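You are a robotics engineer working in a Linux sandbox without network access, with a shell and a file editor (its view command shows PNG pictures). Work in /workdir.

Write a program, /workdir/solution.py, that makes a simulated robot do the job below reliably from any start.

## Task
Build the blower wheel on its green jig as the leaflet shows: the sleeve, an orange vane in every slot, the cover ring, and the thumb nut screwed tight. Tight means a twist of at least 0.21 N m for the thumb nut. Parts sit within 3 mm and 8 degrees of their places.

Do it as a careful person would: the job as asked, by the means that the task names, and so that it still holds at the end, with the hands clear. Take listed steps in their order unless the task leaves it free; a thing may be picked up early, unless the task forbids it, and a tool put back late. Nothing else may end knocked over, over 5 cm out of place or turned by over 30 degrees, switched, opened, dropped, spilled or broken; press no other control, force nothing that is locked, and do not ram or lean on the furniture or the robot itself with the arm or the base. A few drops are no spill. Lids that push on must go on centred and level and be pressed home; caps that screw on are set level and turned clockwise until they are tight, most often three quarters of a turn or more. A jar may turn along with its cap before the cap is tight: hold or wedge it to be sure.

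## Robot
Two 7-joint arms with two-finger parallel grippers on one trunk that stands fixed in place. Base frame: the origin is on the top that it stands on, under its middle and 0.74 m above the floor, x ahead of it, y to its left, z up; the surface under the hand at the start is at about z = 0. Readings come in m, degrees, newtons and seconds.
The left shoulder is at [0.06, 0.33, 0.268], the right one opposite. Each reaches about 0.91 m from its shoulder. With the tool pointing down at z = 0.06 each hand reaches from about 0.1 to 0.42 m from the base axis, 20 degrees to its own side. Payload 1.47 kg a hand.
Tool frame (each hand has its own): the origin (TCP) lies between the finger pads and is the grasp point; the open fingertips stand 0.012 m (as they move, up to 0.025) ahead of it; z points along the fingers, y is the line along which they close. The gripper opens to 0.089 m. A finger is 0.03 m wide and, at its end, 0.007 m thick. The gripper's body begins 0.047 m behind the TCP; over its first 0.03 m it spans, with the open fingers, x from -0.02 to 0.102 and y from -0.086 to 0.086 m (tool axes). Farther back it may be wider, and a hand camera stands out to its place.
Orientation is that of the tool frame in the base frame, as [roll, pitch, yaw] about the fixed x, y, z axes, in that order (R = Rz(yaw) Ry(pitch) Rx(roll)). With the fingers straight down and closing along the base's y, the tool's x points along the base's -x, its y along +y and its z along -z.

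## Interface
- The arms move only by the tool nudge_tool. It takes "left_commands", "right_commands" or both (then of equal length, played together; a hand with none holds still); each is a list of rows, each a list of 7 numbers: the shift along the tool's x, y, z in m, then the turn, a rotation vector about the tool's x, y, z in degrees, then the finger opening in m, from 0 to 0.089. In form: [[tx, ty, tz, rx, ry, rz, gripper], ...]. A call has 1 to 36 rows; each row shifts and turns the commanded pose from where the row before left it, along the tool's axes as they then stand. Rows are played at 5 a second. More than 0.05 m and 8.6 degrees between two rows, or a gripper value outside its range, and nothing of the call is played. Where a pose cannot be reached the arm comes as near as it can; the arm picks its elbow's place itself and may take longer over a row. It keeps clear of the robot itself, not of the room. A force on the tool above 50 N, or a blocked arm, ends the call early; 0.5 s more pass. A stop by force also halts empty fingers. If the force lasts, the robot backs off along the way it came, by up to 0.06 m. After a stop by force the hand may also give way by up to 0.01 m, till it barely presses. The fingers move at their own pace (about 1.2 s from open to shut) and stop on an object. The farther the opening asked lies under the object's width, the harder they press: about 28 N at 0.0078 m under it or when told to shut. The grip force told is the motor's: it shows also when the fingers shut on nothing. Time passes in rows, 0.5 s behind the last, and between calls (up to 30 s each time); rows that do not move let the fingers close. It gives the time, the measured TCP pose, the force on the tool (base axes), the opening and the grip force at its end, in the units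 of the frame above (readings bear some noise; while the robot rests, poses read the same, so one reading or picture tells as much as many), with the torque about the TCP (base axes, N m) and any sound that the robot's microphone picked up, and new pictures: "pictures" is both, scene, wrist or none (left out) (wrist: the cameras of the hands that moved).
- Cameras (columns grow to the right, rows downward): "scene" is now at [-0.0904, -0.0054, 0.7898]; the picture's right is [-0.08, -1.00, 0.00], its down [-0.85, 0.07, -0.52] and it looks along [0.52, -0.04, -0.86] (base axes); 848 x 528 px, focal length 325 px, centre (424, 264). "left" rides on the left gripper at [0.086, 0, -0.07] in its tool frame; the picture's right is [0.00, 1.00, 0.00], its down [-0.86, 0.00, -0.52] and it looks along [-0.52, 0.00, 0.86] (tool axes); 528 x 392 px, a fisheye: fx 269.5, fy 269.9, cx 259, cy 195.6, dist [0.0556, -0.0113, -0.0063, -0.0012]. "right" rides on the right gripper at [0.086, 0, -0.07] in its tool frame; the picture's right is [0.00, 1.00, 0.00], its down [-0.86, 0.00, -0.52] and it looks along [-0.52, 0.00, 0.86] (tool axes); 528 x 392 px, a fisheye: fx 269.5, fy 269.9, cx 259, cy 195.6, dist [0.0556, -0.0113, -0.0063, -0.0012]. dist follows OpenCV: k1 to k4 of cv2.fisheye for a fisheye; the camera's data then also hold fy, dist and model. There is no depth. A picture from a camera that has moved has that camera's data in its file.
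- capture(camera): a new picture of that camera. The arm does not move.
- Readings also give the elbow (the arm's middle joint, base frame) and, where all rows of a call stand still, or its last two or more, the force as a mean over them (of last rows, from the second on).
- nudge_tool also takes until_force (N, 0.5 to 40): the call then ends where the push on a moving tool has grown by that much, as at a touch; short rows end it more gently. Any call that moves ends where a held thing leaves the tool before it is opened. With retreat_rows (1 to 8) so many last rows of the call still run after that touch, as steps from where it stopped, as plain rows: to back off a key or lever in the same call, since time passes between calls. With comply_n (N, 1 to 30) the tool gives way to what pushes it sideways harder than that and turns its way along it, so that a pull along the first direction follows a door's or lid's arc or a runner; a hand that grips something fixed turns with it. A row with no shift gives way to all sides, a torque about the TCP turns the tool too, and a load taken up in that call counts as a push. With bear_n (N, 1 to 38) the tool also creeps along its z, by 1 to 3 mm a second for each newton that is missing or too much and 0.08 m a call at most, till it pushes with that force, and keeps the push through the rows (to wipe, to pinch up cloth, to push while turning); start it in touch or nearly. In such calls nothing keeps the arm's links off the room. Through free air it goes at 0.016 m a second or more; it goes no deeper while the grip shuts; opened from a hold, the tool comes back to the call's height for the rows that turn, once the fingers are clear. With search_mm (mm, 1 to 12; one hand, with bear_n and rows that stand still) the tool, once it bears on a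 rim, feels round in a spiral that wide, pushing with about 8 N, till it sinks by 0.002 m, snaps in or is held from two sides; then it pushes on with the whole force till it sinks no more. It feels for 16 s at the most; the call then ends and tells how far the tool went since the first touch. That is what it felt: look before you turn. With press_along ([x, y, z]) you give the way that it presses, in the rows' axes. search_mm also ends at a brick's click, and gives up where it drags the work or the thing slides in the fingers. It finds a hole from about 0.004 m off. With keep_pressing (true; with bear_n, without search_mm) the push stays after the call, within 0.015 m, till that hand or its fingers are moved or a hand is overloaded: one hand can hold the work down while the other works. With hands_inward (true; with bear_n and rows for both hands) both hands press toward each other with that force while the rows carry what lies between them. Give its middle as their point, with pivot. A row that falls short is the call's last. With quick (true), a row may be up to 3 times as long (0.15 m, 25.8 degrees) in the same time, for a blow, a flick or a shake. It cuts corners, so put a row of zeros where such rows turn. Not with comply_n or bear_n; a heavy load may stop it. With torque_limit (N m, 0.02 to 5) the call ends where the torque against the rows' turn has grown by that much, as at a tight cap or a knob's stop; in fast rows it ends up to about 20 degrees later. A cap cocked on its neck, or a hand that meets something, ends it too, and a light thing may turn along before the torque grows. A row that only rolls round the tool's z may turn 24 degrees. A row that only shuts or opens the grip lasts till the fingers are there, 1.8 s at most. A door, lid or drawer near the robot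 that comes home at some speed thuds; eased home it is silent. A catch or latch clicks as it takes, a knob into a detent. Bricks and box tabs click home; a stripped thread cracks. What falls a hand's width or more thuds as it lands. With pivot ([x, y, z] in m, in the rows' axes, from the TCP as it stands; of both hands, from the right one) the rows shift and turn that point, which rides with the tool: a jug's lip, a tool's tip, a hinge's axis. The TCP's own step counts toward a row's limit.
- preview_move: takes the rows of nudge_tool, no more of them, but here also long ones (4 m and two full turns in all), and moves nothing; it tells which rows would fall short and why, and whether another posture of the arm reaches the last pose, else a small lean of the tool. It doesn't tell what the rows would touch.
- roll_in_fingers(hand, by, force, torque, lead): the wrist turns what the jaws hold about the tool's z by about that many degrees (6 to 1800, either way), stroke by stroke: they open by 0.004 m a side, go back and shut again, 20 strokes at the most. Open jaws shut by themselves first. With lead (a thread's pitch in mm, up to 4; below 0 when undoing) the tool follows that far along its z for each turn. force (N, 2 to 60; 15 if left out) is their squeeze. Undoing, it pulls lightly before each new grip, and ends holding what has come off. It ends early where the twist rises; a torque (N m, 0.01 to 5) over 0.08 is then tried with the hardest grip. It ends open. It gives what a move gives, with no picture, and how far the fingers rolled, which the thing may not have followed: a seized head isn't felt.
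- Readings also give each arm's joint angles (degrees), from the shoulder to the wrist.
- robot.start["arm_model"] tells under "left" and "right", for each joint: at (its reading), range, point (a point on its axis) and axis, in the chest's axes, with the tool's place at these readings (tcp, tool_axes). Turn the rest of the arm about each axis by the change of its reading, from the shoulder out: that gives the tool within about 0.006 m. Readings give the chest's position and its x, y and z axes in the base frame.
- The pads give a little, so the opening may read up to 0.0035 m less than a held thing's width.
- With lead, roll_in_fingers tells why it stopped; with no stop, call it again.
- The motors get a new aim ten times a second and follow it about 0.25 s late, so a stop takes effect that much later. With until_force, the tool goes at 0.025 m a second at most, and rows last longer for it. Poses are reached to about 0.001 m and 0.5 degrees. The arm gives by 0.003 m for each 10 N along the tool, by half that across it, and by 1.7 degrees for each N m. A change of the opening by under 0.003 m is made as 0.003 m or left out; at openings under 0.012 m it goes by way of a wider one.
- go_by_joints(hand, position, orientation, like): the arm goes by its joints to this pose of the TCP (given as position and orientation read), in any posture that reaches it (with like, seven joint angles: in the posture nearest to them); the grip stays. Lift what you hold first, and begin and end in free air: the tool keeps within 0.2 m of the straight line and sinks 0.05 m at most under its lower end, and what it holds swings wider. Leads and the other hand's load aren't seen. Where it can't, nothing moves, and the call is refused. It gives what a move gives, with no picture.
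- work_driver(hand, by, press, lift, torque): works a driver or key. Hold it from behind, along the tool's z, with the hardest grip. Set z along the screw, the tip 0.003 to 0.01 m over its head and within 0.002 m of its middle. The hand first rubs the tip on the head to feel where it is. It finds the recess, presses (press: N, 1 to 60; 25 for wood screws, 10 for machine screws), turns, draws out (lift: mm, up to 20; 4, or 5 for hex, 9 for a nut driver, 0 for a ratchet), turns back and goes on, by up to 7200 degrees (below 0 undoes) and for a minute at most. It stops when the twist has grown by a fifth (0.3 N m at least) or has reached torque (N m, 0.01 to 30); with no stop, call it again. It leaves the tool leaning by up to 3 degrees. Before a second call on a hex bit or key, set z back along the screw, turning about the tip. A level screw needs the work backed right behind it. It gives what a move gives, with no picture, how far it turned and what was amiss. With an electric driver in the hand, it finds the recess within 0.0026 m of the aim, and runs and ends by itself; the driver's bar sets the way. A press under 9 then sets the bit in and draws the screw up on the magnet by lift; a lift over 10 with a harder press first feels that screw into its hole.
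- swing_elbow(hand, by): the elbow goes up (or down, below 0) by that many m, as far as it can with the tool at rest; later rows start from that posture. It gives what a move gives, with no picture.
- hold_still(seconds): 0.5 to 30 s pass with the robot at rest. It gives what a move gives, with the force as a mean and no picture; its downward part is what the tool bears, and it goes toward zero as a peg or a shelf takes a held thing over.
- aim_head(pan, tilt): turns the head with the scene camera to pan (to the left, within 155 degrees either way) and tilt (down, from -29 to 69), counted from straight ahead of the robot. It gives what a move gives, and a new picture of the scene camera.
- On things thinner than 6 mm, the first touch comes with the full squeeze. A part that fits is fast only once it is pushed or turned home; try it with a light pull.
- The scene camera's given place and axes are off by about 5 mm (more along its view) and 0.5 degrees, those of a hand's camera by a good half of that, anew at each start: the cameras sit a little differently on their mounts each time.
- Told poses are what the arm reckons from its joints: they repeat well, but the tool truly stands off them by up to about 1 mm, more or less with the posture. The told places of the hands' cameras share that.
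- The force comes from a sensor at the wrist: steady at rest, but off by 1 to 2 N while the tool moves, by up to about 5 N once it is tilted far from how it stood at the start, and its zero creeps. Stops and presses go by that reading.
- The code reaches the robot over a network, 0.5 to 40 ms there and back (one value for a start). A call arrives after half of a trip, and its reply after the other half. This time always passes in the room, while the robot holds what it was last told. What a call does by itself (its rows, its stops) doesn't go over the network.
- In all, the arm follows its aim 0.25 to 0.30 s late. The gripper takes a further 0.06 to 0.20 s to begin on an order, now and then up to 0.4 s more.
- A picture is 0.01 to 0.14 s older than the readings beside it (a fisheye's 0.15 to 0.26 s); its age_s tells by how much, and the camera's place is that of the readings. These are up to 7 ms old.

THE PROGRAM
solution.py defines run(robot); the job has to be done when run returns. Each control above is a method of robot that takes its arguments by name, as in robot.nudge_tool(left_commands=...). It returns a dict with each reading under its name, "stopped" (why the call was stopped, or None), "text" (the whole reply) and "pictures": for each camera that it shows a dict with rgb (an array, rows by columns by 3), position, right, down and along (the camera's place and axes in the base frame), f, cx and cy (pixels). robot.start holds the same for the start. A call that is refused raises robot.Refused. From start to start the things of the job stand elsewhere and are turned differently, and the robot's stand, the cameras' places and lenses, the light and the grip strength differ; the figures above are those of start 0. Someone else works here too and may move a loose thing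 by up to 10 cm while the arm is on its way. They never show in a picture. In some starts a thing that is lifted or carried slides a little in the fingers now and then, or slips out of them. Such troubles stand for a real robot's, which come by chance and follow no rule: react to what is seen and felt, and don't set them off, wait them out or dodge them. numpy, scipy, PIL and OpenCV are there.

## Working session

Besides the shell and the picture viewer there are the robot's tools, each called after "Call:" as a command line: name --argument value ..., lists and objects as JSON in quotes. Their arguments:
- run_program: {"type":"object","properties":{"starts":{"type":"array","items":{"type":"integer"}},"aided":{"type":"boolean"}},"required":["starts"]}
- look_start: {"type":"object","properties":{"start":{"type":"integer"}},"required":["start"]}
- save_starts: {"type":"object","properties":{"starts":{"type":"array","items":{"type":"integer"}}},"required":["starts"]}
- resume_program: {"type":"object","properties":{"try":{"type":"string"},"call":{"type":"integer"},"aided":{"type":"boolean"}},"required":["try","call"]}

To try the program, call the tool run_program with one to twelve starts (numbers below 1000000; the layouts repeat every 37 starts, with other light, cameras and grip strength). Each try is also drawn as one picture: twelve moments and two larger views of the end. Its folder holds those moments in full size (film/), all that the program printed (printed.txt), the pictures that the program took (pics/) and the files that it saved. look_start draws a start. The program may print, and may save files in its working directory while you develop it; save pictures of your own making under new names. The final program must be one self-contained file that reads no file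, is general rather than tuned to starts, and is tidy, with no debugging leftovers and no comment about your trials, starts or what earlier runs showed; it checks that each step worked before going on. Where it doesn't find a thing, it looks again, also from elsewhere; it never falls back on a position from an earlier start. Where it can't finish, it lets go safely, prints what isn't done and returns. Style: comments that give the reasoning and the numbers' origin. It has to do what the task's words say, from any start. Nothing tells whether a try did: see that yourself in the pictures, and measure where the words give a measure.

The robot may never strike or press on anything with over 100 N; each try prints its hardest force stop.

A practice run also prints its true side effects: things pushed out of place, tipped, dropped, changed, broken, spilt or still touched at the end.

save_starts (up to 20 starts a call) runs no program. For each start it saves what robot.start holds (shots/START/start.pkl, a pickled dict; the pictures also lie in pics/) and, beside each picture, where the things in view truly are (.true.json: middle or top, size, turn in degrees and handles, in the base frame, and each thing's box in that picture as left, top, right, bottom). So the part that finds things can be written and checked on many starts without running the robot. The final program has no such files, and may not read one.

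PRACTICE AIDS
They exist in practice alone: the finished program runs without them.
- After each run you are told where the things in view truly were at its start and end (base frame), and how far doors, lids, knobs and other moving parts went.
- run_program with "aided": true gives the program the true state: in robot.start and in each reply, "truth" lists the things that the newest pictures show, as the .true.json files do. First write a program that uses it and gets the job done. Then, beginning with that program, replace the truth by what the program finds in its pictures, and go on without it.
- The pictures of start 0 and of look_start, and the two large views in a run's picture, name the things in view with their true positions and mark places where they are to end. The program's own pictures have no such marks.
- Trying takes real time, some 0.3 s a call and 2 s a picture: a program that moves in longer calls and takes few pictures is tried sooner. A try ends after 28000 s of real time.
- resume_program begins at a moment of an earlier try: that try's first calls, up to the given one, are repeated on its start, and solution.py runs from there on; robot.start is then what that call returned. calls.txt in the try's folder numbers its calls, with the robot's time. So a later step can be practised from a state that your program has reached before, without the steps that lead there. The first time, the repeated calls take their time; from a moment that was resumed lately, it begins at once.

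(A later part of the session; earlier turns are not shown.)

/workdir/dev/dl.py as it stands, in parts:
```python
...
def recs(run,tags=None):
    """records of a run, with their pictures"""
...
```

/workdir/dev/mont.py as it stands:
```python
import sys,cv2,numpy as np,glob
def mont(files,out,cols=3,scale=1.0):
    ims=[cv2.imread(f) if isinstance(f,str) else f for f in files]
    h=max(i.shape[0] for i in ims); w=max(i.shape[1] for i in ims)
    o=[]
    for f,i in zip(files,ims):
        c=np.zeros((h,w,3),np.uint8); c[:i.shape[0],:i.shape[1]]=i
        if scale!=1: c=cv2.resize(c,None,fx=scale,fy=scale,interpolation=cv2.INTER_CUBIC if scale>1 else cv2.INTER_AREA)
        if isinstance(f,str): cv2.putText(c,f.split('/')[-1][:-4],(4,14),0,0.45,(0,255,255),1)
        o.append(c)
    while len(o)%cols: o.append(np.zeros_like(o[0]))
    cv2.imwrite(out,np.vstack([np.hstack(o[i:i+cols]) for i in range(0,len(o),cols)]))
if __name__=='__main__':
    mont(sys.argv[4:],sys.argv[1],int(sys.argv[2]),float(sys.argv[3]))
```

```bash
cd /workdir; cat dev/p2_motion.py dev/p3_job.py
```

```text
# ------------------------------------------------------------------ moving

SHOULDER = np.array([0.06, -0.33, 0.0])  # the right arm's foot
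WIDE = 0.089  # the gripper's full opening
TIP = 0.025  # fingertips ahead of the TCP at openings up to 0.04
TRAVEL = 0.16  # TCP height at which a held vane or ring clears the spindle
# The elbow folds no further once the wrist is this near the shoulder's axis, so nearer
# places are reached by leaning the wrist outward. WRIST is its distance from the TCP.
FOLD, WRIST = 0.18, 0.265


class Trouble(Exception):
    """A step did not work out."""


@dataclass(frozen=True)
class Pose:
    """A TCP place, the direction in which the camera lies from it, and the wrist's lean that way.

    The yaw is not wrapped, so that it also tells how far the last joint is wound.
    """
    place: np.ndarray
    yaw: float
    lean: float = 0.0

    @property
    def axes(self):
        return Rotation.from_euler("xyz", [180, self.lean, self.yaw], degrees=True).as_matrix()

    @property
    def winding(self):
        """About the last joint's angle, which ends at 175 degrees either way."""
        return bearing(self.place - SHOULDER) - self.yaw

    @property
    def in_reach(self):
        wrist = self.place - WRIST * self.axes[:, 2]
        return apart(wrist, SHOULDER) > FOLD and abs(self.winding) < 155

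    def at(self, z):
        return Pose(at_height(self.place, z), self.yaw, self.lean)

    def moved(self, shift):
        return Pose(self.place + shift, self.yaw, self.lean)


def unwound(place, yaw):
    """The same direction, given so that the last joint is wound least."""
    return bearing(place - SHOULDER) + wrap(yaw - bearing(place - SHOULDER))


def arc(start, goal):
    """Poses on the way from start to goal that swing round the shoulder, not past it."""
    def polar(pose):
        return np.array([apart(pose.place, SHOULDER), bearing(pose.place - SHOULDER), pose.place[2], pose.yaw, pose.lean])

    a, b = polar(start), polar(goal)
    count = int(max(abs(b - a) / [0.04, 2.3 / max(a[0], b[0]), 0.04, 7.5, 7.5])) + 1
    return [Pose(SHOULDER + r * heading(angle) + z * UP, yaw, lean)
            for r, angle, z, yaw, lean in np.linspace(a, b, count + 1)[1:]]


class Hand:
    """One arm. Rows are steps from the commanded pose, so that pose is kept track of here."""

    def __init__(self, robot, side):
        self.robot, self.side = robot, side
        self.take(robot.start)
        self.place, self.axes = self.felt_place, self.felt_axes
        self.asked = min(self.opening, WIDE)
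        unwrapped = bearing(self.place - SHOULDER) - robot.start[side + "_joint angles"][6]
        self.pose = Pose(self.place, unwrapped + wrap(bearing(self.axes[:, 0]) - unwrapped))

    def take(self, reply):
        def reading(name):
            return np.array(reply[f"{self.side}_{name}"], float)

        self.felt_place = reading("position")
        self.felt_axes = Rotation.from_euler("xyz", reading("orientation"), degrees=True).as_matrix()
        self.force, self.torque = reading("wrist_force"), reading("ft_torque")
        self.opening = float(reading("opening"))
        self.reply = reply  # dev

    def settle(self, reply):
        """After a call that moved the hand by itself, go on from where it is."""
        self.take(reply)
        self.place, self.axes = self.felt_place, self.felt_axes
        yaw = self.pose.yaw + wrap(bearing(self.axes[:, 0]) - self.pose.yaw)
        self.pose = Pose(self.place, yaw, self.pose.lean)

    def rows(self, poses, opening, step=0.045):
        rows, ends, place, axes = [], [], self.place, self.axes
        for pose in poses:
            turn = Rotation.from_matrix(axes.T @ pose.axes).as_rotvec()
            count = int(max(np.linalg.norm(pose.place - place) / step, np.degrees(np.linalg.norm(turn)) / 8.4)) + 1
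            shift = (pose.place - place) / count
            for _ in range(count):
                rows.append([float(v) for v in (*(shift @ axes), *np.degrees(turn / count), opening)])
                place, axes = place + shift, axes @ Rotation.from_rotvec(turn / count).as_matrix()
                ends.append((place, axes, pose))
        return rows, ends

    def reaches(self, *poses):
        rows, _ = self.rows(poses, self.asked)
        text = self.robot.preview_move(**{self.side + "_commands": rows[:36]})["text"]
        if "fall short" in text: log('   preview:', text[:300].replace('\n', ' '))  # dev
        return "fall short" not in text

    def follow(self, poses, opening=None, rest=0, step=0.045, **options):
        """Go through the poses; returns why the hand stopped on the way, or None."""
        self.asked = self.asked if opening is None else opening
        rows, ends = self.rows(poses, self.asked, step)
        rows += [[0.0] * 6 + [self.asked]] * rest
        ends += [(self.place, self.axes, self.pose) if not ends else ends[-1]] * rest
        for first in range(0, len(rows), 36):
            reply = self.robot.nudge_tool(**{self.side + "_commands": rows[first:first + 36]}, **options)
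            self.take(reply)
            self.place, self.axes, self.pose = ends[:first + 36][-1]
            miss = self.felt_place - self.place
            log(f"  {CALLS[0]} t={reply['time_s']:.0f} p={mm(self.felt_place)} y={self.pose.yaw:.0f} l={self.pose.lean:.0f} e={mm(miss).round(1)} F={self.force} T={self.torque} op={self.opening} q7={reply[self.side + '_joint angles'][6]}", (reply['stopped'] or '')[:150])  # dev
            if reply["stopped"] or "bear_n" in options or np.linalg.norm(miss) > 0.006:
                self.settle(reply)
                return reply["stopped"] or (None if "bear_n" in options else "the arm fell short")
            # Each move ends some 0.3 mm off by chance, so a reading corrects the track only in part.
            if np.linalg.norm(self.force) < 2.5:
                self.place = self.place + 0.35 * miss
                self.axes = self.axes @ Rotation.from_rotvec(
                    0.35 * Rotation.from_matrix(self.axes.T @ self.felt_axes).as_rotvec()).as_matrix()
        return None

    def go(self, *poses, **options):
        """A move through free air, where any stop is a trouble."""
        stop = self.follow(poses, **options)
        if stop:
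            raise Trouble(f"a move was cut short ({stop})")

    def lower(self, pose, force=4.0, step=0.002):
        """Feel the way to the pose; returns how far above it the hand met something."""
        stop = self.follow([pose], step=step, until_force=force)
        return max(self.felt_place[2] - pose.place[2], 0.0) if stop else 0.0

    def grip(self, opening):
        self.follow([], opening, rest=2)


# ------------------------------------------------------------------ keeping clear

def hand_outline(opening):
    """Points on the gripper in its tool frame: fingers, their links, camera, body and wrist."""
    finger = [(0.0, TIP), (0.007, TIP), (0.010, 0.005), (0.018, -0.020), (0.034, -0.036), (0.042, -0.050)]
    points = [(x, side * (opening / 2 + y), z) for x in (-0.015, 0, 0.015) for side in (-1, 1) for y, z in finger]
    points += [(x, y, z) for x in (0.04, 0.07, 0.102) for y in (-0.025, 0, 0.025) for z in (-0.047, -0.09)]
    points += [(*(0.055 * heading(a)[:2]), z) for a in range(0, 360, 30) for z in (-0.08, -0.14, -0.20, -0.27)]
    return np.array(points)


def leaflet_gap(points, leaflet):
    foot, direction = leaflet
    back, left = (points - foot) @ heading(direction), (points - foot) @ heading(direction + 90)
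    front = (points[..., 2] * LEAFLET_RUN - back * LEAFLET_HEIGHT) / np.hypot(LEAFLET_RUN, LEAFLET_HEIGHT)
    # The next kit's leaflet goes on where this one ends on the left.
    return np.max([front, -left - LEAFLET_WIDTH / 2, points[..., 2] - LEAFLET_HEIGHT], axis=0)


# ------------------------------------------------------------------ the job

class Builder:
    def __init__(self, robot):
        self.robot = robot
        self.hand = Hand(robot, "right")
        self.mount = np.zeros(6)
        self.disc = self.leaflet = None
        self.turn = 0.0
        self.loose = {}  # part: middle of its top, where it was last seen
        self.racked = []  # (middle of the foot, direction) of the vanes in the rack
        self.rack = []  # where the rack's pockets are
        self.filled = []  # numbers of the slots that hold a vane
        self.mounted = []

    # ---- looking and getting about

    def look(self, tag=''):
        reply = self.robot.capture(camera="right")
        save(reply, self, tag)  # dev
        return View(reply["pictures"]["right"], self.mount)

    def posts(self, skip=None):
        """What stands on the bench, as upright cylinders: (middle, radius, height)."""
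        top = DISC_TOP + VANE_HEIGHT if self.filled else POCKET_TOP
        posts = [(SHOULDER, 0.063, 0.015), (SHOULDER, 0.05, 0.4), (np.zeros(3), 0.045, 0.8),
                 (self.disc, 0.085, DISC_TOP), (self.disc, DISC_RADIUS, top), (self.disc, 0.015, 0.1)]
        for foot, _ in self.racked:
            posts += [(foot, VANE_WIDTH / 2, RACK_FLOOR + VANE_HEIGHT)]
        posts += [(foot, 0.024, RACK_TOP) for foot in self.rack]
        for part, place in self.loose.items():
            if part is not skip:
                posts += [(place, part.radius, part.height)] + [(place, RING_OUTER, RING_PLATE)] * (part is RING)
        return posts

    def clearance(self, pose, opening, skip=None):
        points = pose.place + hand_outline(opening) @ pose.axes.T
        gaps = [np.maximum(np.linalg.norm(points[:, :2] - middle[:2], axis=1) - radius, points[:, 2] - height).min()
                for middle, radius, height in self.posts(skip)]
        return min(*gaps, leaflet_gap(points, self.leaflet).min())

    def roomy(self, pose):
        """The nearest upright pose where the hand can turn all round, clear of leaflet and shoulder."""
        place = at_height(pose.place, max(pose.place[2], TRAVEL))
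        if self.leaflet:
            foot, direction = self.leaflet
            sweep = 0.12 - (place[2] + 0.047) * LEAFLET_RUN / LEAFLET_HEIGHT
            if place[2] < 0.23:
                place = place - heading(direction) * max((place - foot) @ heading(direction) + sweep + 0.02, 0)
        reach = apart(place, SHOULDER)
        place = at_height(SHOULDER + (place - SHOULDER) * max(0.22 / reach, 1), place[2])
        return Pose(place, pose.yaw)

    def travel(self, goal, opening=None, rest=0):
        """Up, over and down to the goal."""
        start = self.hand.pose
        up, over = (pose.at(max(pose.place[2], TRAVEL)) for pose in (start, goal))
        way = [up, over]
        if apart(start.place, goal.place) > 0.06 or abs(start.yaw - goal.yaw) > 20:
            way = [up, self.roomy(up), self.roomy(over), over]
        if opening is not None and start.place[2] < TRAVEL - 0.04:
            self.hand.go(up)
        poses = [up] + [pose for a, b in zip(way, way[1:]) for pose in arc(a, b)] + [goal]
        self.hand.go(*poses, opening=opening, rest=rest)

    # ---- finding out where things are

    def park_left_arm(self):
        """The left hand starts over the bench: up above the leaflet, then off to its own side."""
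        left = Hand(self.robot, "left")
        x, y, _ = left.place
        left.go(*(Pose(np.array(p), left.pose.yaw) for p in ((x - 0.03, y, 0.34), (0.36, 0.1, 0.34), (0.25, 0.45, 0.34))))

    def survey(self):
        """Three overlapping views of the bench, from above the leaflet's top edge."""
        views = []
        for y in sorted((-0.40, -0.19, 0.03), reverse=bool(self.hand.place[1] > -0.19)):
            self.travel(Pose(np.array([0.35, y, 0.25]), 0.0), WIDE, rest=3)
            views.append(self.look('survey'))
        return views

    def set_up(self):
        self.park_left_arm()
        scene = View(self.robot.capture(camera="scene")["pictures"]["scene"])
        start = self.hand.pose.at(0.32)
        self.hand.go(start, *arc(start, Pose(np.array([0.35, -0.40, 0.30]), 0.0)))
        views = self.survey()
        jigs = [jig for jig in map(spot_jig, views + [scene]) if jig is not None]
        if not jigs:
            raise Trouble("the green jig is not to be seen")
        jig = np.median(jigs, axis=0)
        self.leaflet = fit_leaflet([scene] + views, jig)

        # Views from all round tell the camera's shift; the far ones tell how it is turned.
        near = []
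        for yaw in (-70, 10, 90, 170):
            self.travel(Pose(at_height(jig, 0.14) - 0.025 * heading(yaw), yaw), rest=3)
            near.append(self.look('disc'))
        jig = np.median([jig] + [place for place in map(spot_jig, near) if place is not None], axis=0)
        log('jig', mm(jig))  # dev
        self.disc, self.turn, self.mount, share = fit_disc(near + views, jig, 0.0, self.mount, calibrate=True)
        log('disc', mm(self.disc), self.turn, mm(self.mount[:3]), np.degrees(self.mount[3:]), share)  # dev
        log('   ', [(mm(r[0] - self.disc)[:2], round(r[1], 2), round(r[3], 2)) for r in (fit_disc([v], self.disc, self.turn, self.mount) for v in near)])  # dev
        for view in views + near:
            view.set_mount(self.mount)
        self.find_rack(views + near)
        for part in (RING, NUT, SLEEVE):
            self.find_part(part, views + near)

    def find_rack(self, views):
        rack = fit_rack(views, lambda p: (leaflet_gap(p, self.leaflet) > 0.01) & (np.linalg.norm(p - self.disc, axis=-1) > 0.09))
        self.rack = list(rack_feet(rack))
        self.racked = [(foot, rack[2]) for foot in self.rack if any(vane_shows(view, foot, rack[2]) > 0.8 for view in views)]
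        log('rack', mm(rack[:2]), rack[2], len(self.racked))  # dev

    def find_part(self, part, views):
        """Note the place that most views agree on, less those where something else is known to be."""
        others = [(place, 0.058 if other is RING else 0.02) for other, place in self.loose.items() if part is SLEEVE]
        others += [(self.disc, 0.09), (SHOULDER, 0.068)] + [(foot, 0.02) for foot in self.rack]
        found = []
        for view in views:
            for score, place in spot_part(view, part):
                if all(apart(place, middle) > radius for middle, radius in others) and leaflet_gap(at_height(place, 0), self.leaflet) > 0.005:
                    place, bore, outline = measure_top(view, part, place)
                    found.append((score + bore * outline, place))
        votes = [(sum(s for s, other in found if apart(place, other) < 0.008), score, place) for score, place in found]
        log(part.name, [(round(v, 2), round(s, 2), *mm(p)[:2].round()) for v, s, p in votes])  # dev
        if votes and max(vote[0] for vote in votes) > 0.6:
            self.loose[part] = max(votes, key=lambda vote: vote[:2])[2]

    def locate(self, part):
        """Where the part was last seen; failing that, look about here and then over the whole bench."""
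        if part not in self.loose:
            self.travel(self.roomy(self.hand.pose), WIDE, rest=3)
            self.find_part(part, [self.look('about')])
        for _ in range(2):
            if part not in self.loose:
                self.find_part(part, self.survey())
        if part not in self.loose:
            raise Trouble(f"the {part.name} is not to be found")
        return self.loose[part]

    def sight(self, view, part, near, within):
        """The middle of the part's top if it is still near there; otherwise its place is forgotten."""
        top, bore, outline = measure_top(view, part, near, within)
        log('   sight', part.name, mm(near), mm(top - near), round(bore, 2), round(outline, 2))  # dev
        if bore > 0.4 and bore + outline > 0.75:
            self.loose[part] = top
            return top
        del self.loose[part]
        return None

    # ---- sleeve, ring and nut

    def grasps(self, part, top, opening, yaws):
        """Poses for taking the part from above: upright if it can be, and with room all round."""
        options = []
        for lean in (0, 8, 14, 20, 26, 32):
            for yaw in yaws:
                pose = Pose(top, unwound(top, yaw), lean)
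                # A leaning fingertip's lower corner must not come nearer to the table.
                pose = pose.moved(-(part.hold - 0.015 * np.sin(np.radians(lean))) * UP - TIP * pose.axes[:, 2])
                room = self.clearance(pose, opening, part)
                if pose.in_reach and room > 0.002:
                    options.append((lean / 10 + abs(pose.winding) / 300 - 100 * min(room, 0.02), pose))
        return [pose for _, pose in sorted(options, key=lambda option: option[0])]

    def pick(self, part):
        """Take the part from the table; returns the middle of its top and its axes in the tool frame."""
        hand, opening = self.hand, 2 * part.radius + 0.02
        for _ in range(6):
            top = self.locate(part)
            options = self.grasps(part, top, opening, range(0, 360, 15))
            if not options:
                raise Trouble(f"the {part.name} lies out of reach")
            for grasp in options[:6]:
                self.travel(grasp.moved(0.06 * UP), opening, rest=3)
                if hand.reaches(grasp):
                    break
            view = self.look('hover')
            seen = self.sight(view, part, top, 0.012)
            if seen is None:
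                continue
            spoke = spoke_angle(view, at_height(seen, RING_PLATE)) if part is RING else 0.0
            grasp = grasp.moved(seen - top)
            hand.go(grasp.moved(0.05 * UP))
            if hand.lower(grasp, step=0.004) > 0.001:
                continue
            hand.follow([], rest=3)
            if self.sight(self.look('down'), part, seen, 0.004) is None:
                continue
            hand.grip(0.0)
            if abs(hand.opening - 2 * part.radius) > 0.004:
                hand.grip(opening)
                continue
            held = (seen - hand.felt_place) @ hand.felt_axes
            top, *fit = measure_top(self.look('gripped'), part, seen, 0.004)
            log('   held', mm(held), mm((top - hand.felt_place) @ hand.felt_axes), fit, 'spoke', spoke)  # dev
            del self.loose[part]
            hand.go(grasp.moved(0.01 * UP), step=0.004)
            return held, spoke - grasp.yaw
        raise Trouble(f"the {part.name} could not be gripped")

    def mount_part(self, part):
        hand = self.hand
        held, spoke = self.pick(part)
        lean = hand.pose.lean
        yaws = [-spoke + 120 * k for k in range(3)] if part is RING else [bearing(self.disc - SHOULDER)]
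        yaw = min((unwound(self.disc, yaw) for yaw in yaws), key=lambda yaw: abs(yaw - bearing(self.disc - SHOULDER)))
        pose = Pose(self.disc, yaw, lean)
        pose = Pose(at_height(self.disc, SPINDLE_TOP + part.height) - pose.axes @ (held * [1, 0, 1]), yaw, lean)
        self.travel(pose.moved(0.004 * UP), rest=3)
        view = self.look('over')
        if hand.opening < 0.01: raise Trouble('part lost')  # dev
        top, *fit = measure_top(view, part, hand.felt_place + hand.felt_axes @ held)
        log('   held now', mm((top - hand.felt_place) @ hand.felt_axes), fit)  # dev
        seat = pose.moved((part.seat - SPINDLE_TOP) * UP)
        left = hand.lower(seat.moved(-0.004 * UP), step=0.001) - 0.004
        log('   left', mm(left))  # dev
        if left > (0.010 if part is NUT else 0.003):
            hand.follow([], rest=2, bear_n=6, search_mm=3, press_along=[float(v) for v in -UP @ hand.axes])
            left = hand.felt_place[2] - seat.place[2]
            log('   left', mm(left), 'moved', mm(hand.felt_place - seat.place))  # dev
        self.look('seated')
        hand.grip(2 * part.radius + 0.012)
        self.mounted.append(part)
        return part.seat + part.height + left

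    def tighten(self, top):
        hand = self.hand
        grasp = Pose(at_height(self.disc, top - 0.010 + TIP), bearing(self.disc - SHOULDER))
        self.travel(grasp.moved(0.02 * UP), 2 * NUT.radius + 0.016)
        hand.lower(grasp)
        for _ in range(4):
            reply = self.robot.roll_in_fingers(hand="right", by=1800, force=15, torque=0.32, lead=1.25)
            hand.settle(reply)
            log('   rolled', reply['stopped'], reply.get('fingers rolled'), 'left', mm(hand.felt_place[2] - grasp.place[2] + top - NUT.seat - NUT.height), hand.pose.yaw, reply['right_joint angles'][6])  # dev
            if reply["stopped"]:
                break

    # ---- vanes

    def set_vane(self, k):
        hand = self.hand
        middle, direction = slot_pose(self.disc, self.turn, k)
        hang = TIP - 0.0145 + VANE_HEIGHT  # the vane's foot under the TCP
        options = []
        for index, (foot, facing) in enumerate(self.racked):
            for lean in (0, 8, 14, 20):
                for a in (0, 180):
                    for b in (0, 180):
                        poses = [Pose(p, unwound(p, yaw), lean) for p, yaw in ((foot, facing + a), (middle, direction + b))]
                        poses = [p.moved((VANE_HEIGHT - 0.0145) * UP - TIP * p.axes[:, 2]) for p in poses]
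                        if all(p.in_reach for p in poses):
                            options.append((lean / 10 + sum(abs(p.winding) for p in poses) / 200 + 8 * apart(foot, SHOULDER), index, *poses))
        _, index, grasp, seat = min(options, key=lambda option: option[0])
        foot, facing = self.racked.pop(index)
        self.travel(grasp.moved(0.025 * UP), 0.024)
        hand.lower(grasp, step=0.004)
        hand.grip(0.0)
        held = (foot - hand.felt_place) @ hand.felt_axes * [1, 0, 1]
        corner = held + VANE_WIDTH / 2 * heading(grasp.yaw) @ grasp.axes
        self.look('vgrip')
        hand.go(grasp.moved(0.012 * UP), step=0.004)
        seat = Pose(middle - seat.axes @ held, seat.yaw, seat.lean)
        self.travel(seat.moved(0.014 * UP), rest=3)
        view = self.look('vover')
        if hand.opening < 0.001: raise Trouble('vane lost')  # dev
        log('   corner', vane_corner(view, hand.felt_place + hand.felt_axes @ corner, hand.felt_axes), mm(held))  # dev
        r = fit_disc([view], self.disc, self.turn, self.mount, [j for j in range(SLOTS) if j != k and j not in self.filled])  # dev
        log('   local', mm(slot_pose(r[0], r[1], k)[0] - middle), r[3])  # dev
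        left = hand.lower(seat.moved(-0.005 * UP), force=10, step=0.001) - 0.005
        log('   VANE', k, 'left', mm(left), 'lean', seat.lean)  # dev
        if left > 0.002:
            hand.follow([], rest=2, bear_n=6, search_mm=2, press_along=[float(v) for v in -UP @ hand.axes])
            log('   searched', mm((hand.felt_place - seat.place) @ seat.axes))  # dev
        hand.grip(0.0125)
        self.filled.append(k)
        hand.go(hand.pose.moved(0.03 * UP), step=0.01)


def run(robot):
    robot = Counted(robot)  # dev
    builder = Builder(robot)
    try:
        builder.set_up()
        builder.mount_part(SLEEVE)
        for k in range(SLOTS):
            builder.set_vane((k - 3) % SLOTS)
        builder.mount_part(RING)
        builder.tighten(builder.mount_part(NUT))
    except Trouble as trouble:
        print(trouble); log('TROUBLE', trouble)
        builder.hand.follow([builder.hand.pose.at(0.2)])
        builder.survey()
    builder.hand.follow([builder.hand.pose.at(0.2)])
    builder.look('end')
```

```bash
cd /workdir; ls runs | tail -20; ls runs/013_start7 | head -80 | tr '\n' ' '; echo; grep -n -A14 "VANE 6" runs/013_start7/log.txt | cut -c1-220; cat dev/crop.py dev/dl.py dev/rep.py
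```

```text
009_start8
009_start9
010_start1
010_start2
010_start4
011_start0
011_start2
011_start4
012_start0
012_start2
013_start10
013_start11
013_start12
013_start13
013_start3
013_start5
013_start6
013_start7
013_start8
013_start9
calls.txt film film.png log.txt m005.pkl m007.pkl m009.pkl m011.pkl m013.pkl m015.pkl m017.pkl m020.pkl m024.pkl m026.pkl m029.pkl m032.pkl m038.pkl m041.pkl m050.pkl m053.pkl m061.pkl m064.pkl m072.pkl m075.pkl m083.pkl m086.pkl m094.pkl m097.pkl m105.pkl m108.pkl m116.pkl m119.pkl m128.pkl m131.pkl m139.pkl m142.pkl m151.pkl m154.pkl m163.pkl m166.pkl m174.pkl m178.pkl m180.pkl m183.pkl m186.pkl m191.pkl m195.pkl m197.pkl m200.pkl m202.pkl m211.pkl pics printed.txt solution.py 
187:   VANE 6 left 5.9 lean 8
188-  144 t=304 p=[168.9 -73.   77. ] y=35 l=8 e=[-1.2 -0.2 -6.3] F=[ 1.5 -2.3  8.9] T=[-0.12 -0.04  0.09] op=0.002 q7=54.3 
189-   searched [-0.73 -0.95  0.51]
190-  145 t=306 p=[169.3 -73.1  77. ] y=34 l=8 e=[ 0.4 -0.1  0. ] F=[ 0.3 -0.1 -0.2] T=[ 0.    0.05 -0.01] op=0.012 q7=54.1 
191-  146 t=307 p=[167.4 -73.3 104.9] y=34 l=8 e=[-1.5 -0.3 -2.1] F=[-0.1 -0.1 -0.3] T=[0.01 0.   0.  ] op=0.012 q7=54.2 
192-  147 t=308 p=[167.8 -73.1 157.9] y=34 l=8 e=[-1.1 -0.1 -2.1] F=[ 0.1  0.  -0.4] T=[ 0.    0.02 -0.01] op=0.012 q7=55.9 
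193-  148 t=312 p=[ 190.6 -327.6   81.8] y=-0 l=14 e=[ 0.4 -0.  -1. ] F=[0.3 0.1 0. ] T=[-0.02  0.03  0.  ] op=0.024 q7=43.3 
194-  149 t=314 p=[ 190.9 -327.2   57.2] y=-0 l=14 e=[ 0.7  0.4 -0.6] F=[0.1 0.2 0.1] T=[-0.03  0.01  0.01] op=0.024 q7=43.1 
195-  150 t=316 p=[ 190.9 -327.    57.3] y=-0 l=14 e=[ 0.5  0.4 -0.3] F=[-0.3  0.4 -0.1] T=[ 0.03 -0.03 -0.02] op=0.002 q7=43.3 
196-  151 look vgrip
197-  152 t=317 p=[ 191.1 -327.7   69.9] y=-0 l=14 e=[ 0.9 -0.1  0.1] F=[-0.3  0.2  0.1] T=[-0.01 -0.03  0.  ] op=0.002 q7=43.1 
198-  153 t=322 p=[178.8 -98.6  90.4] y=65 l=14 e=[ 0.8 -0.6  0.1] F=[0.1 0.2 0.2] T=[-0.03  0.    0.  ] op=0.002 q7=28.3 
199-  154 look vover
200-   corner [-0.0001 -0.0014] [ 5.85  0.   51.41]
201-   local [-0.53  0.28  0.  ] 0.275
import sys; sys.path.insert(0,'/workdir/dev')
from dl import *
# crop.py run[,run] tags x0,x1,y0,y1 cols scale [first last]
runs,tags,box,cols,scale=sys.argv[1:6]; x0,x1,y0,y1=map(int,box.split(','))
lo,hi=(int(sys.argv[6]),int(sys.argv[7])) if len(sys.argv)>6 else (0,9999)
ims=[]
for run in runs.split(','):
  for d in recs(run,None if tags=='all' else tags):
    if lo<=d['n']<=hi:
        im=cv2.resize(d['pic']['rgb'][y0:y1,x0:x1,::-1],None,fx=float(scale),fy=float(scale),interpolation=cv2.INTER_CUBIC if float(scale)>=1 else cv2.INTER_AREA)
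        cv2.putText(im,f"{run.split('start')[1]}:{d['n']} {d['tag']}",(3,13),0,0.45,(0,255,255),1); ims.append(im)
mont(ims,'/tmp/m.png',int(cols)); print(len(ims))
import sys,glob,json,os,pickle
cwd=os.getcwd(); os.chdir('/tmp'); sys.path.insert(0,'/workdir/dev')
exec(open('/workdir/solution.py').read()); os.chdir(cwd)
from mont import mont
def recs(run,tags=None):
    """records of a run, with their pictures"""
    ms=sorted(glob.glob(f'/workdir/runs/{run}/m[0-9]*.pkl'),key=lambda f:int(os.path.basename(f)[1:-4]))
    ps=[f for f in sorted(glob.glob(f'/workdir/runs/{run}/pics/*_right.png'),key=lambda f:int(os.path.basename(f).split('_')[0])) if not f.endswith('/000_right.png')]
    out=[]
    for i,m in enumerate(ms):
        d=pickle.load(open(m,'rb')); d['n']=int(os.path.basename(m)[1:-4])
        if tags and d['tag'] not in tags.split(','): continue
        if 'png' in d:
            p=d['pic']; p['rgb']=cv2.imdecode(d['png'],1)
        else:
            p=json.load(open(ps[i][:-4]+'.json')); p['rgb']=cv2.imread(ps[i])[...,::-1].copy()
        d['pic']=p; out.append(d)
    return out
import sys,glob,re
# short report of the logs of one run
for f in sorted(glob.glob(f'/workdir/runs/{sys.argv[1]}_start*/log.txt'),key=lambda f:int(f.split('start')[1].split('/')[0])):
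    L=open(f).read().split('\n'); out=[]; 
    for l in L:
        t=l.split()
        if not t: continue
        n=lambda s:[float(x) for x in re.findall(r'-?\d+\.?\d*(?:e-?\d+)?',s)]
        if t[0]=='corner':
            if t[1]=='None': out.append('c?')
            else:
                y,z=n(l)[:2]
                if abs(y)>0.001 or abs(z)>0.0022: out.append(f'c({y*1000:.1f},{z*1000:.1f})')
        elif t[0]=='VANE': out.append('v' if abs(float(t[3]))<1 else f'v{float(t[3]):.0f}')
        elif t[0]=='searched':
            z=n(l)[2]; out.append('s' if abs(z)<1 else f's{z:.0f}')
        elif t[0]=='held' and t[1]!='now': h=n(l)[3:6]
        elif t[0]=='held': g=n(l); out.append(f'[h{g[0]-h[0]:.1f}'+(f' fit{g[3]:.1f}' if g[3]<0.7 else '')+']')
        elif t[0]=='left': out.append(f'L{float(t[1]):.1f}')
        elif t[0]=='rolled': out.append('R'+('!' if 'torque asked' in l else '' if t[1]=='None' else l[10:60])+l.split('left')[-1].split()[0])
        elif t[0] in('TROUBLE','preview:','NOTE'): out.append('<'+l.strip()[:90]+'>')
        elif t[0]=='sight' and (n(l)[-2]<=0.4 or sum(n(l)[-2:])<=0.75): out.append('<lost '+t[1]+'>')
    print(f.split('/')[-2].split('start')[1]+':',' '.join(out))
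```

View /workdir/start0/pics/000_scene.png

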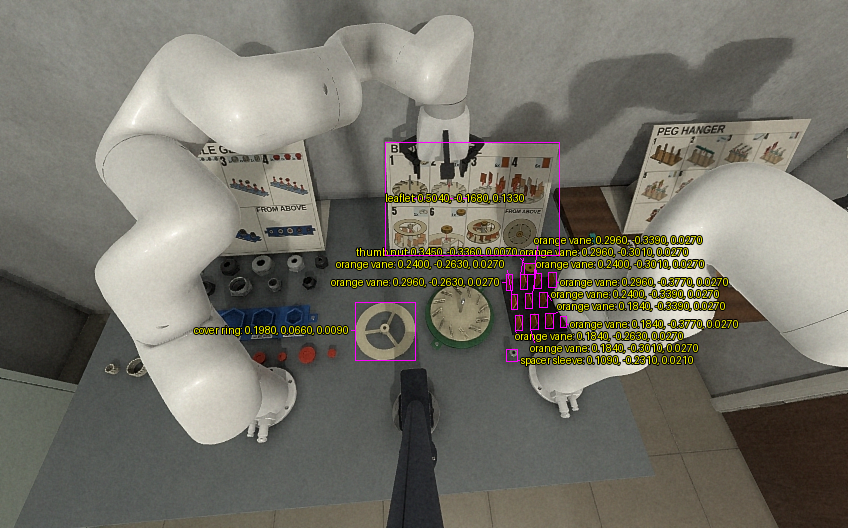

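```bash
cd /workdir; sed -n 198,232p runs/013_start7/log.txt | cut -c1-200; for s in 3 5 6 7 8 9 10 12 13; do echo "== $s"; grep -E "^disc" runs/013_start$s/log.txt | cut -c1-60; grep -E "VANE|searched|local" runs/013_start$s/log.txt | awk '{printf "%s ", $0} /VANE/{printf "\n"}' | sed 's/  */ /g' | cut -c1-150; done
```

```text
  153 t=322 p=[178.8 -98.6  90.4] y=65 l=14 e=[ 0.8 -0.6  0.1] F=[0.1 0.2 0.2] T=[-0.03  0.    0.  ] op=0.002 q7=28.3 
  154 look vover
   corner [-0.0001 -0.0014] [ 5.85  0.   51.41]
   local [-0.53  0.28  0.  ] 0.275
  155 t=325 p=[178.7 -98.4  82.8] y=65 l=14 e=[ 0.6 -0.4 11.5] F=[ 0.  -0.2  0.5] T=[ 0.01  0.01 -0.01] op=0.002 q7=28.0 stopped in row 12 (right hand): the force on the tool changed by as much as was
   VANE 7 left 6.5 lean 14
  156 t=331 p=[181.7 -98.6  74.2] y=65 l=14 e=[ 3.  -0.2 -8.6] F=[-0.1 -0.1  0.4] T=[0.   0.02 0.  ] op=0.002 q7=26.7 stopped in row 2 (right hand): it sank and bears again, or is held from two sides;
   searched [1.53 3.54 1.78]
  157 t=332 p=[181.8 -98.6  74.1] y=65 l=14 e=[ 0.1  0.  -0.1] F=[ 0.1  0.1 -0.3] T=[-0.02  0.02  0.  ] op=0.012 q7=26.7 
  158 t=334 p=[181.7 -98.5 104.8] y=65 l=14 e=[0.  0.1 0.6] F=[ 0.   0.2 -0.3] T=[-0.04  0.    0.  ] op=0.012 q7=26.8 
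  159 t=334 p=[181.2 -99.1 160. ] y=65 l=14 e=[-0.5 -0.5  0. ] F=[-0.3  0.  -0.4] T=[-0.03 -0.04  0.01] op=0.012 q7=27.7 
  160 t=339 p=[ 189.3 -288.9   82.4] y=-0 l=14 e=[-0.9  0.7 -0.4] F=[ 0.2 -0.1 -0.1] T=[0.01 0.02 0.  ] op=0.024 q7=51.4 
  161 t=341 p=[ 190.1 -289.3   57.4] y=-0 l=14 e=[-0.1  0.3 -0.4] F=[ 0.1  0.1 -0.1] T=[-0.03  0.01  0.  ] op=0.024 q7=51.0 
  162 t=342 p=[ 190.1 -289.4   57.4] y=-0 l=14 e=[-0.1  0.1 -0.2] F=[-0.1  0.3 -0.2] T=[-0.05 -0.02  0.01] op=0.002 q7=51.0 
  163 look vgrip
  164 t=344 p=[ 190.3 -289.4   70. ] y=-0 l=14 e=[0.1 0.2 0.2] F=[ 0.2  0.2 -0.7] T=[-0.04  0.05  0.01] op=0.002 q7=51.1 
  165 t=349 p=[ 196.5 -119.4   90.1] y=95 l=14 e=[ 0.7  0.1 -0.3] F=[ 0.   0.1 -0.3] T=[-0.03  0.   -0.01] op=0.002 q7=6.5 
  166 look vover
   corner [-0.0005 -0.0003] [ 6.59  0.   51.32]
   local [-0.47  0.39  0.  ] 0.26666666666666666
  167 t=352 p=[ 196.6 -119.1   83.4] y=95 l=14 e=[ 0.8  0.4 12. ] F=[-0.1 -0.3  0.7] T=[0.01 0.   0.  ] op=0.002 q7=6.4 stopped in row 12 (right hand): the force on the tool changed by as much as was 
   VANE 8 left 7.01 lean 14
  168 t=356 p=[ 198.2 -119.3   76.4] y=95 l=14 e=[ 1.6 -0.2 -7. ] F=[-0.1 -0.1  0.9] T=[-0.02  0.02 -0.01] op=0.002 q7=6.2 stopped in row 2 (right hand): it sank and bears again, or is held from two s
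   searched [-0.04  2.37 -0.  ]
  169 t=357 p=[ 198.2 -119.3   76.4] y=95 l=14 e=[0. 0. 0.] F=[-0.4 -0.1 -0.4] T=[-0.03  0.01 -0.01] op=0.012 q7=6.2 
  170 t=358 p=[ 198.1 -118.5  106.8] y=95 l=14 e=[-0.1  0.8  0.4] F=[ 0.1 -0.1 -0.2] T=[ 0.    0.   -0.01] op=0.012 q7=4.9 
  171 t=360 p=[ 198.2 -119.5  160. ] y=95 l=14 e=[ 0.  -0.2  0. ] F=[ 0.2 -0.2 -0.6] T=[ 0.01  0.02 -0.01] op=0.012 q7=4.0 
  172 t=365 p=[291.5 129.   90.4] y=60 l=0 e=[ 0.6 -0.2  0.4] F=[0.2 0.3 0. ] T=[-0.06  0.03  0.  ] op=0.042 q7=-9.1 
  174 look hover
   sight cover ring [290.91 129.17  17.  ] [ 0.2  -0.41  0.  ] 1.0 0.87
  175 t=365 p=[291.9 128.4  80. ] y=60 l=0 e=[ 0.8 -0.4  0. ] F=[ 0.1  0.2 -0.3] T=[-0.04  0.01  0.  ] op=0.042 q7=-9.7 
  176 t=369 p=[291.3 128.5  30.4] y=60 l=0 e=[ 0.2 -0.3  0.4] F=[0.1 0.1 0.1] T=[-0.03  0.    0.  ] op=0.042 q7=-13.5 
  177 t=370 p=[291.3 128.6  30.7] y=60 l=0 e=[ 0.1 -0.1  0.6] F=[-0.2  0.1  0. ] T=[-0.03 -0.03  0.  ] op=0.042 q7=-13.5 
  178 look down
   sight cover ring [291.11 128.76  17.  ] [-0.04 -0.21  0.  ] 1.0 0.73
== 3
disc [ 224.88 -174.74   25.  ] -0.010757932715390056 [ 0.26 
 local [ 0.28 -0.94 0. ] 0.5666666666666667 VANE 9 left -0.0 lean 0 
 local [ 0.37 -0.55 0. ] 0.55 VANE 10 left 0.2 lean 0 
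 local [ 0.04 -0.38 0. ] 0.48333333333333334 VANE 11 left -0.3 lean 0 
 local [ 0.19 -0.46 0. ] 0.5416666666666666 VANE 0 left 0.3 lean 0 
 local [ 0.56 -0.67 0. ] 0.48333333333333334 VANE 1 left -0.1 lean 0 
 local [ 0.37 -0.22 0. ] 0.36666666666666664 VANE 2 left -0.1 lean 0 
 local [-0.39 0.89 0. ] 0.3333333333333333 VANE 3 left 0.1 lean 0 
 local [ 0.45 -0.32 0. ] 0.4666666666666667 VANE 4 left 0.3 lean 0 
 local [ 0.46 -0.33 0. ] 0.39166666666666666 VANE 5 left 0.21 lean 8 
 local [ 0.66 -0.24 0. ] 0.30833333333333335 VANE 6 left -0.08 lean 14 
 local [0.9 0.17 0. ] 0.2833333333333333 VANE 7 left 0.08 lean 14 
 local [0.71 0.35 0. ] 0.25833333333333336 VANE 8 left -0.11 lean 14 
== 5
disc [ 225.1  -124.88   25.  ] 0.027133265210229067 [ 1.64  
 local [-0.43 -0.21 0. ] 0.6833333333333333 VANE 9 left 0.2 lean 0 
 local [0.18 0.2 0. ] 0.5166666666666667 VANE 10 left 0.3 lean 0 
 local [-0.15 0.41 0. ] 0.475 VANE 11 left -0.3 lean 0 
 local [-0.06 0.25 0. ] 0.4666666666666667 VANE 0 left 5.8 lean 0 
 searched [-0.06 -0.41 0.1 ] local [-0.08 0.18 0. ] 0.4666666666666667 VANE 1 left 5.2 lean 0 
 searched [-1.14 -1.53 -0. ] local [-0.22 0.29 0. ] 0.4 VANE 2 left 6.9 lean 0 
 searched [-0.39 -1.16 0.2 ] local [-0.34 0.09 0. ] 0.3416666666666667 VANE 3 left 6.8 lean 0 
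 searched [ 1.13 -1.79 0.1 ] local [-0.01 -0.49 0. ] 0.525 VANE 4 left 6.5 lean 0 
 searched [ 0.73 -0.55 0.1 ] local [0.61 0.19 0. ] 0.35833333333333334 VANE 5 left 0.0 lean 14 
 local [0.38 0.24 0. ] 0.31666666666666665 VANE 6 left 0.09 lean 14 
 local [0.02 0.68 0. ] 0.31666666666666665 VANE 7 left 0.08 lean 14 
 local [-0.12 0.42 0. ] 0.2916666666666667 VANE 8 left -0.2 lean 14 
== 6
disc [ 274.61 -225.04   25.  ] 0.10709716176820212 [-0.68  0
 local [ 0.41 -0.55 0. ] 0.475 VANE 9 left 0.1 lean 0 
 local [ 0.78 -0.13 0. ] 0.5416666666666666 VANE 10 left -0.1 lean 0 
 local [ 0.44 -0.53 0. ] 0.39166666666666666 VANE 11 left 0.1 lean 0 
 local [ 0.27 -0.11 0. ] 0.49166666666666664 VANE 0 left 0.1 lean 0 
 local [0.96 0.38 0. ] 0.4583333333333333 VANE 1 left 5.9 lean 0 
 searched [-0.92 -0.38 -0.1 ] local [-0.04 0.15 0. ] 0.39166666666666666 VANE 2 left -0.2 lean 0 
 local [-0.29 0.71 0. ] 0.35833333333333334 VANE 3 left -1.29 lean 8 
 local [0.01 0.07 0. ] 0.525 VANE 4 left 0.1 lean 0 
 local [0.51 0.29 0. ] 0.45 VANE 5 left 6.3 lean 0 
 searched [-0.17 -0.08 -0.2 ] local [0.17 0.13 0. ] 0.425 VANE 6 left -0.1 lean 0 
 local [0.37 0.05 0. ] 0.38333333333333336 VANE 7 left 0.0 lean 0 
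 local [0.57 0.05 0. ] 0.375 VANE 8 left 0.1 lean 0 
== 7
disc [225.49 -75.31  25.  ] -0.17108055335212163 [-1.89  3.4
 local [-0.84 -0.06 0. ] 0.6416666666666667 VANE 9 left 6.2 lean 0 
 searched [ 0.49 -0.03 -0.1 ] local [-0.45 0.08 0. ] 0.525 VANE 10 left 0.1 lean 0 
 local [-0.64 -0.1 0. ] 0.525 VANE 11 left -0.1 lean 0 
 local [-0.44 -0.15 0. ] 0.5166666666666667 VANE 0 left -0.1 lean 0 
 local [-0.45 -0.24 0. ] 0.5 VANE 1 left -0.3 lean 0 
 local [ 0.12 -0.08 0. ] 0.48333333333333334 VANE 2 left 0.0 lean 0 
 local [-0.4 0.29 0. ] 0.44166666666666665 VANE 3 left 0.2 lean 0 
 local [-1.12 0.17 0. ] 0.325 VANE 4 left 6.59 lean 8 
 searched [ 0.94 -0.99 0.18] local [-0.58 -0.43 0. ] 0.4583333333333333 VANE 5 left -0.2 lean 0 
 local [-0.51 -0.05 0. ] 0.35 VANE 6 left 5.9 lean 8 
 searched [-0.73 -0.95 0.51] local [-0.53 0.28 0. ] 0.275 VANE 7 left 6.5 lean 14 
 searched [1.53 3.54 1.78] local [-0.47 0.39 0. ] 0.26666666666666666 VANE 8 left 7.01 lean 14 
 searched [-0.04 2.37 -0. ] 
== 8
disc [ 274.18 -225.41   25.  ] -0.013128781109990648 [-1.28 
 local [-0.19 -1.09 0. ] 0.5083333333333333 VANE 9 left -0.0 lean 0 
 local [ 0.51 -0.87 0. ] 0.5083333333333333 VANE 10 left -0.1 lean 0 
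 local [ 0.51 -0.86 0. ] 0.4666666666666667 VANE 11 left 2.0 lean 0 
 local [ 1. -0.83 0. ] 0.4666666666666667 VANE 0 left 0.0 lean 0 
 local [ 1.26 -0.63 0. ] 0.425 VANE 1 left 6.7 lean 0 
 searched [-0.13 -0.11 0.3 ] local [ 0.61 -0.19 0. ] 0.38333333333333336 VANE 2 left -0.1 lean 0 
 local [-0.15 0.74 0. ] 0.24166666666666667 VANE 3 left -0.19 lean 8 
 local [-0.08 -0.64 0. ] 0.5333333333333333 VANE 4 left 7.0 lean 0 
 searched [-0.71 1.32 0.2 ] local [ 0.32 -1.2 0. ] 0.48333333333333334 VANE 5 left 7.0 lean 0 
 searched [-0.31 1.21 -0. ] local [ 0.79 -1.37 0. ] 0.4583333333333333 VANE 6 left 7.0 lean 0 
 searched [-0.89 0.32 -0. ] local [ 0.38 -0.92 0. ] 0.4166666666666667 VANE 7 left -0.0 lean 0 
 local [ 0.89 -0.74 0. ] 0.4166666666666667 VANE 8 left -0.1 lean 0 
== 9
disc [ 224.8  -175.14   25.  ] -0.18112164609315243 [-2.19 -
 local [ 0.13 -0.42 0. ] 0.5 VANE 9 left -0.2 lean 0 
 local [-0.13 -0.21 0. ] 0.525 VANE 10 left -0.1 lean 0 
 local [ 0. -0.48 0. ] 0.475 VANE 11 left -0.09 lean 0 
 local [-0.42 -0.45 0. ] 0.5166666666666667 VANE 0 left 6.4 lean 0 
 searched [ 0.66 0.75 -0.2 ] local [-0.28 -0.47 0. ] 0.49166666666666664 VANE 1 left -0.1 lean 0 
 local [-0.16 -0.28 0. ] 0.43333333333333335 VANE 2 left -0.1 lean 0 
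 local [-0.51 0.49 0. ] 0.38333333333333336 VANE 3 left 6.1 lean 0 
 searched [-1.05 0.58 -0. ] local [ 0.14 -0.74 0. ] 0.5083333333333333 VANE 4 left 6.3 lean 0 
 searched [-0.88 0.79 -0.1 ] local [-0.03 -0.74 0. ] 0.375 VANE 5 left 5.91 lean 8 
 searched [ 0.2 1.92 -0.14] local [ 0.16 -0.72 0. ] 0.31666666666666665 VANE 6 left -0.2 lean 14 
 local [ 0.06 -0.06 0. ] 0.2916666666666667 VANE 7 left -0.11 lean 14 
 local [-0.25 0.18 0. ] 0.24166666666666667 VANE 8 left -0.19 lean 14 
== 10
disc [ 275.28 -225.21   25.  ] -0.05912360246670588 [ 0.71 -
 local [ 0.48 -0.41 0. ] 0.5416666666666666 VANE 9 left 0.1 lean 0 
 local [ 0.44 -0.07 0. ] 0.475 VANE 10 left 0.2 lean 0 
 local [ 0.7 -0.69 0. ] 0.45 VANE 11 left 0.3 lean 0 
 local [ 0.52 -0.27 0. ] 0.425 VANE 0 left 0.1 lean 0 
 local [0.65 0.25 0. ] 0.36666666666666664 VANE 1 left -0.1 lean 0 
 local [-0.07 1.24 0. ] 0.35 VANE 2 left 0.2 lean 0 
 local [-0.33 1.04 0. ] 0.2916666666666667 VANE 3 left 0.21 lean 8 
 local [ 0.24 -0.15 0. ] 0.475 VANE 4 left 0.1 lean 0 
 local [ 0.61 -0.07 0. ] 0.4 VANE 5 left 0.1 lean 0 
 local [0.48 0.18 0. ] 0.4083333333333333 VANE 6 left -0.0 lean 0 
 local [ 0.44 -0.03 0. ] 0.4 VANE 7 left 0.3 lean 0 
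 local [0.51 0.21 0. ] 0.31666666666666665 VANE 8 left 0.1 lean 0 
== 12
disc [ 274.94 -174.56   25.  ] -0.05040649567993057 [ 0.39 -
 local [-0.15 -0.33 0. ] 0.49166666666666664 VANE 9 left -0.2 lean 0 
 local [0.13 0.51 0. ] 0.4083333333333333 VANE 10 left 0.2 lean 0 
 local [-0.21 0.02 0. ] 0.4 VANE 11 left 0.0 lean 0 
 local [-0.23 -0.01 0. ] 0.425 VANE 0 left -0.0 lean 0 
 local [-0.42 -0. 0. ] 0.475 VANE 1 left 0.2 lean 0 
 local [-0.42 0.08 0. ] 0.4083333333333333 VANE 2 left 0.1 lean 0 
 local [-0.45 0.81 0. ] 0.31666666666666665 VANE 3 left 0.01 lean 8 
 local [0.41 0.24 0. ] 0.4666666666666667 VANE 4 left -0.49 lean 8 
 local [-0.03 0.39 0. ] 0.5 VANE 5 left -0.2 lean 0 
 local [-0.2 0.64 0. ] 0.475 VANE 6 left 5.9 lean 0 
 searched [-1.52 -0.32 0.1 ] local [-0.44 0.04 0. ] 0.43333333333333335 VANE 7 left 0.1 lean 0 
 local [-0.27 0.38 0. ] 0.4 VANE 8 left 5.9 lean 0 
 searched [-0.03 0.29 0.1 ] 
== 13
disc [ 224.64 -124.82   25.  ] -0.03323227650896858 [-0.85  
 local [ 0.08 -0.23 0. ] 0.6583333333333333 VANE 9 left 6.2 lean 0 
 searched [-0.74 0.28 0. ] local [-0.21 0.46 0. ] 0.525 VANE 10 left 0.1 lean 0 
 local [-0.17 0.01 0. ] 0.475 VANE 11 left 0.3 lean 0 
 local [-0.2 0.21 0. ] 0.475 VANE 0 left -0.1 lean 0 
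 local [-0.12 0.13 0. ] 0.5 VANE 1 left -0.2 lean 0 
 local [-0.04 0.21 0. ] 0.48333333333333334 VANE 2 left -0.1 lean 0 
 local [-0.16 0.56 0. ] 0.38333333333333336 VANE 3 left -0.3 lean 0 
 local [-0.1 0.08 0. ] 0.475 VANE 4 left 6.01 lean 8 
 searched [-0.77 -0.07 0.3 ] local [0.14 0.61 0. ] 0.36666666666666664 VANE 5 left -0.1 lean 14 
 local [-0.08 0.71 0. ] 0.2916666666666667 VANE 6 left -0.1 lean 14 
 local [ 0.06 -0.04 0. ] 0.275 VANE 7 left 6.08 lean 14 
 searched [-0.4 0.42 0.23] local [0.13 0.2 0. ] 0.2916666666666667 VANE 8 left 5.99 lean 14 
 searched [-0.07 0.27 0.23] 
```

```bash
cd /workdir; cat > /tmp/a.py <<'E'
import sys; sys.path.insert(0,'/workdir/dev')
from dl import *
r=recs('013_start5','vover')
print(r[0]['truth'][:4] if isinstance(r[0]['truth'],list) else r[0]['truth'])
print(set(t['name'] for t in r[0]['truth']))
E
python3 /tmp/a.py; python3 dev/crop.py 013_start7,013_start5 vover 180,340,110,290 8 1.5
```

```text
[{'name': 'orange vane', 'centre': [0.184, -0.263, 0.027], 'size': [0.026, 0.002, 0.042], 'yaw': 0.0, 'tilt': 0, 'foot_top_z': [0.006, 0.048]}, {'name': 'orange vane', 'centre': [0.184, -0.301, 0.027], 'size': [0.026, 0.002, 0.042], 'yaw': 0.0, 'tilt': 0, 'foot_top_z': [0.006, 0.048]}, {'name': 'orange vane', 'centre': [0.184, -0.339, 0.027], 'size': [0.026, 0.002, 0.042], 'yaw': 0.0, 'tilt': 0, 'foot_top_z': [0.006, 0.048]}, {'name': 'orange vane', 'centre': [0.184, -0.377, 0.027], 'size': [0.026, 0.002, 0.042], 'yaw': 0.0, 'tilt': 0, 'foot_top_z': [0.006, 0.048]}]
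{'cover ring', 'wheel disc', 'spacer sleeve', 'orange vane', 'thumb nut'}
24
```

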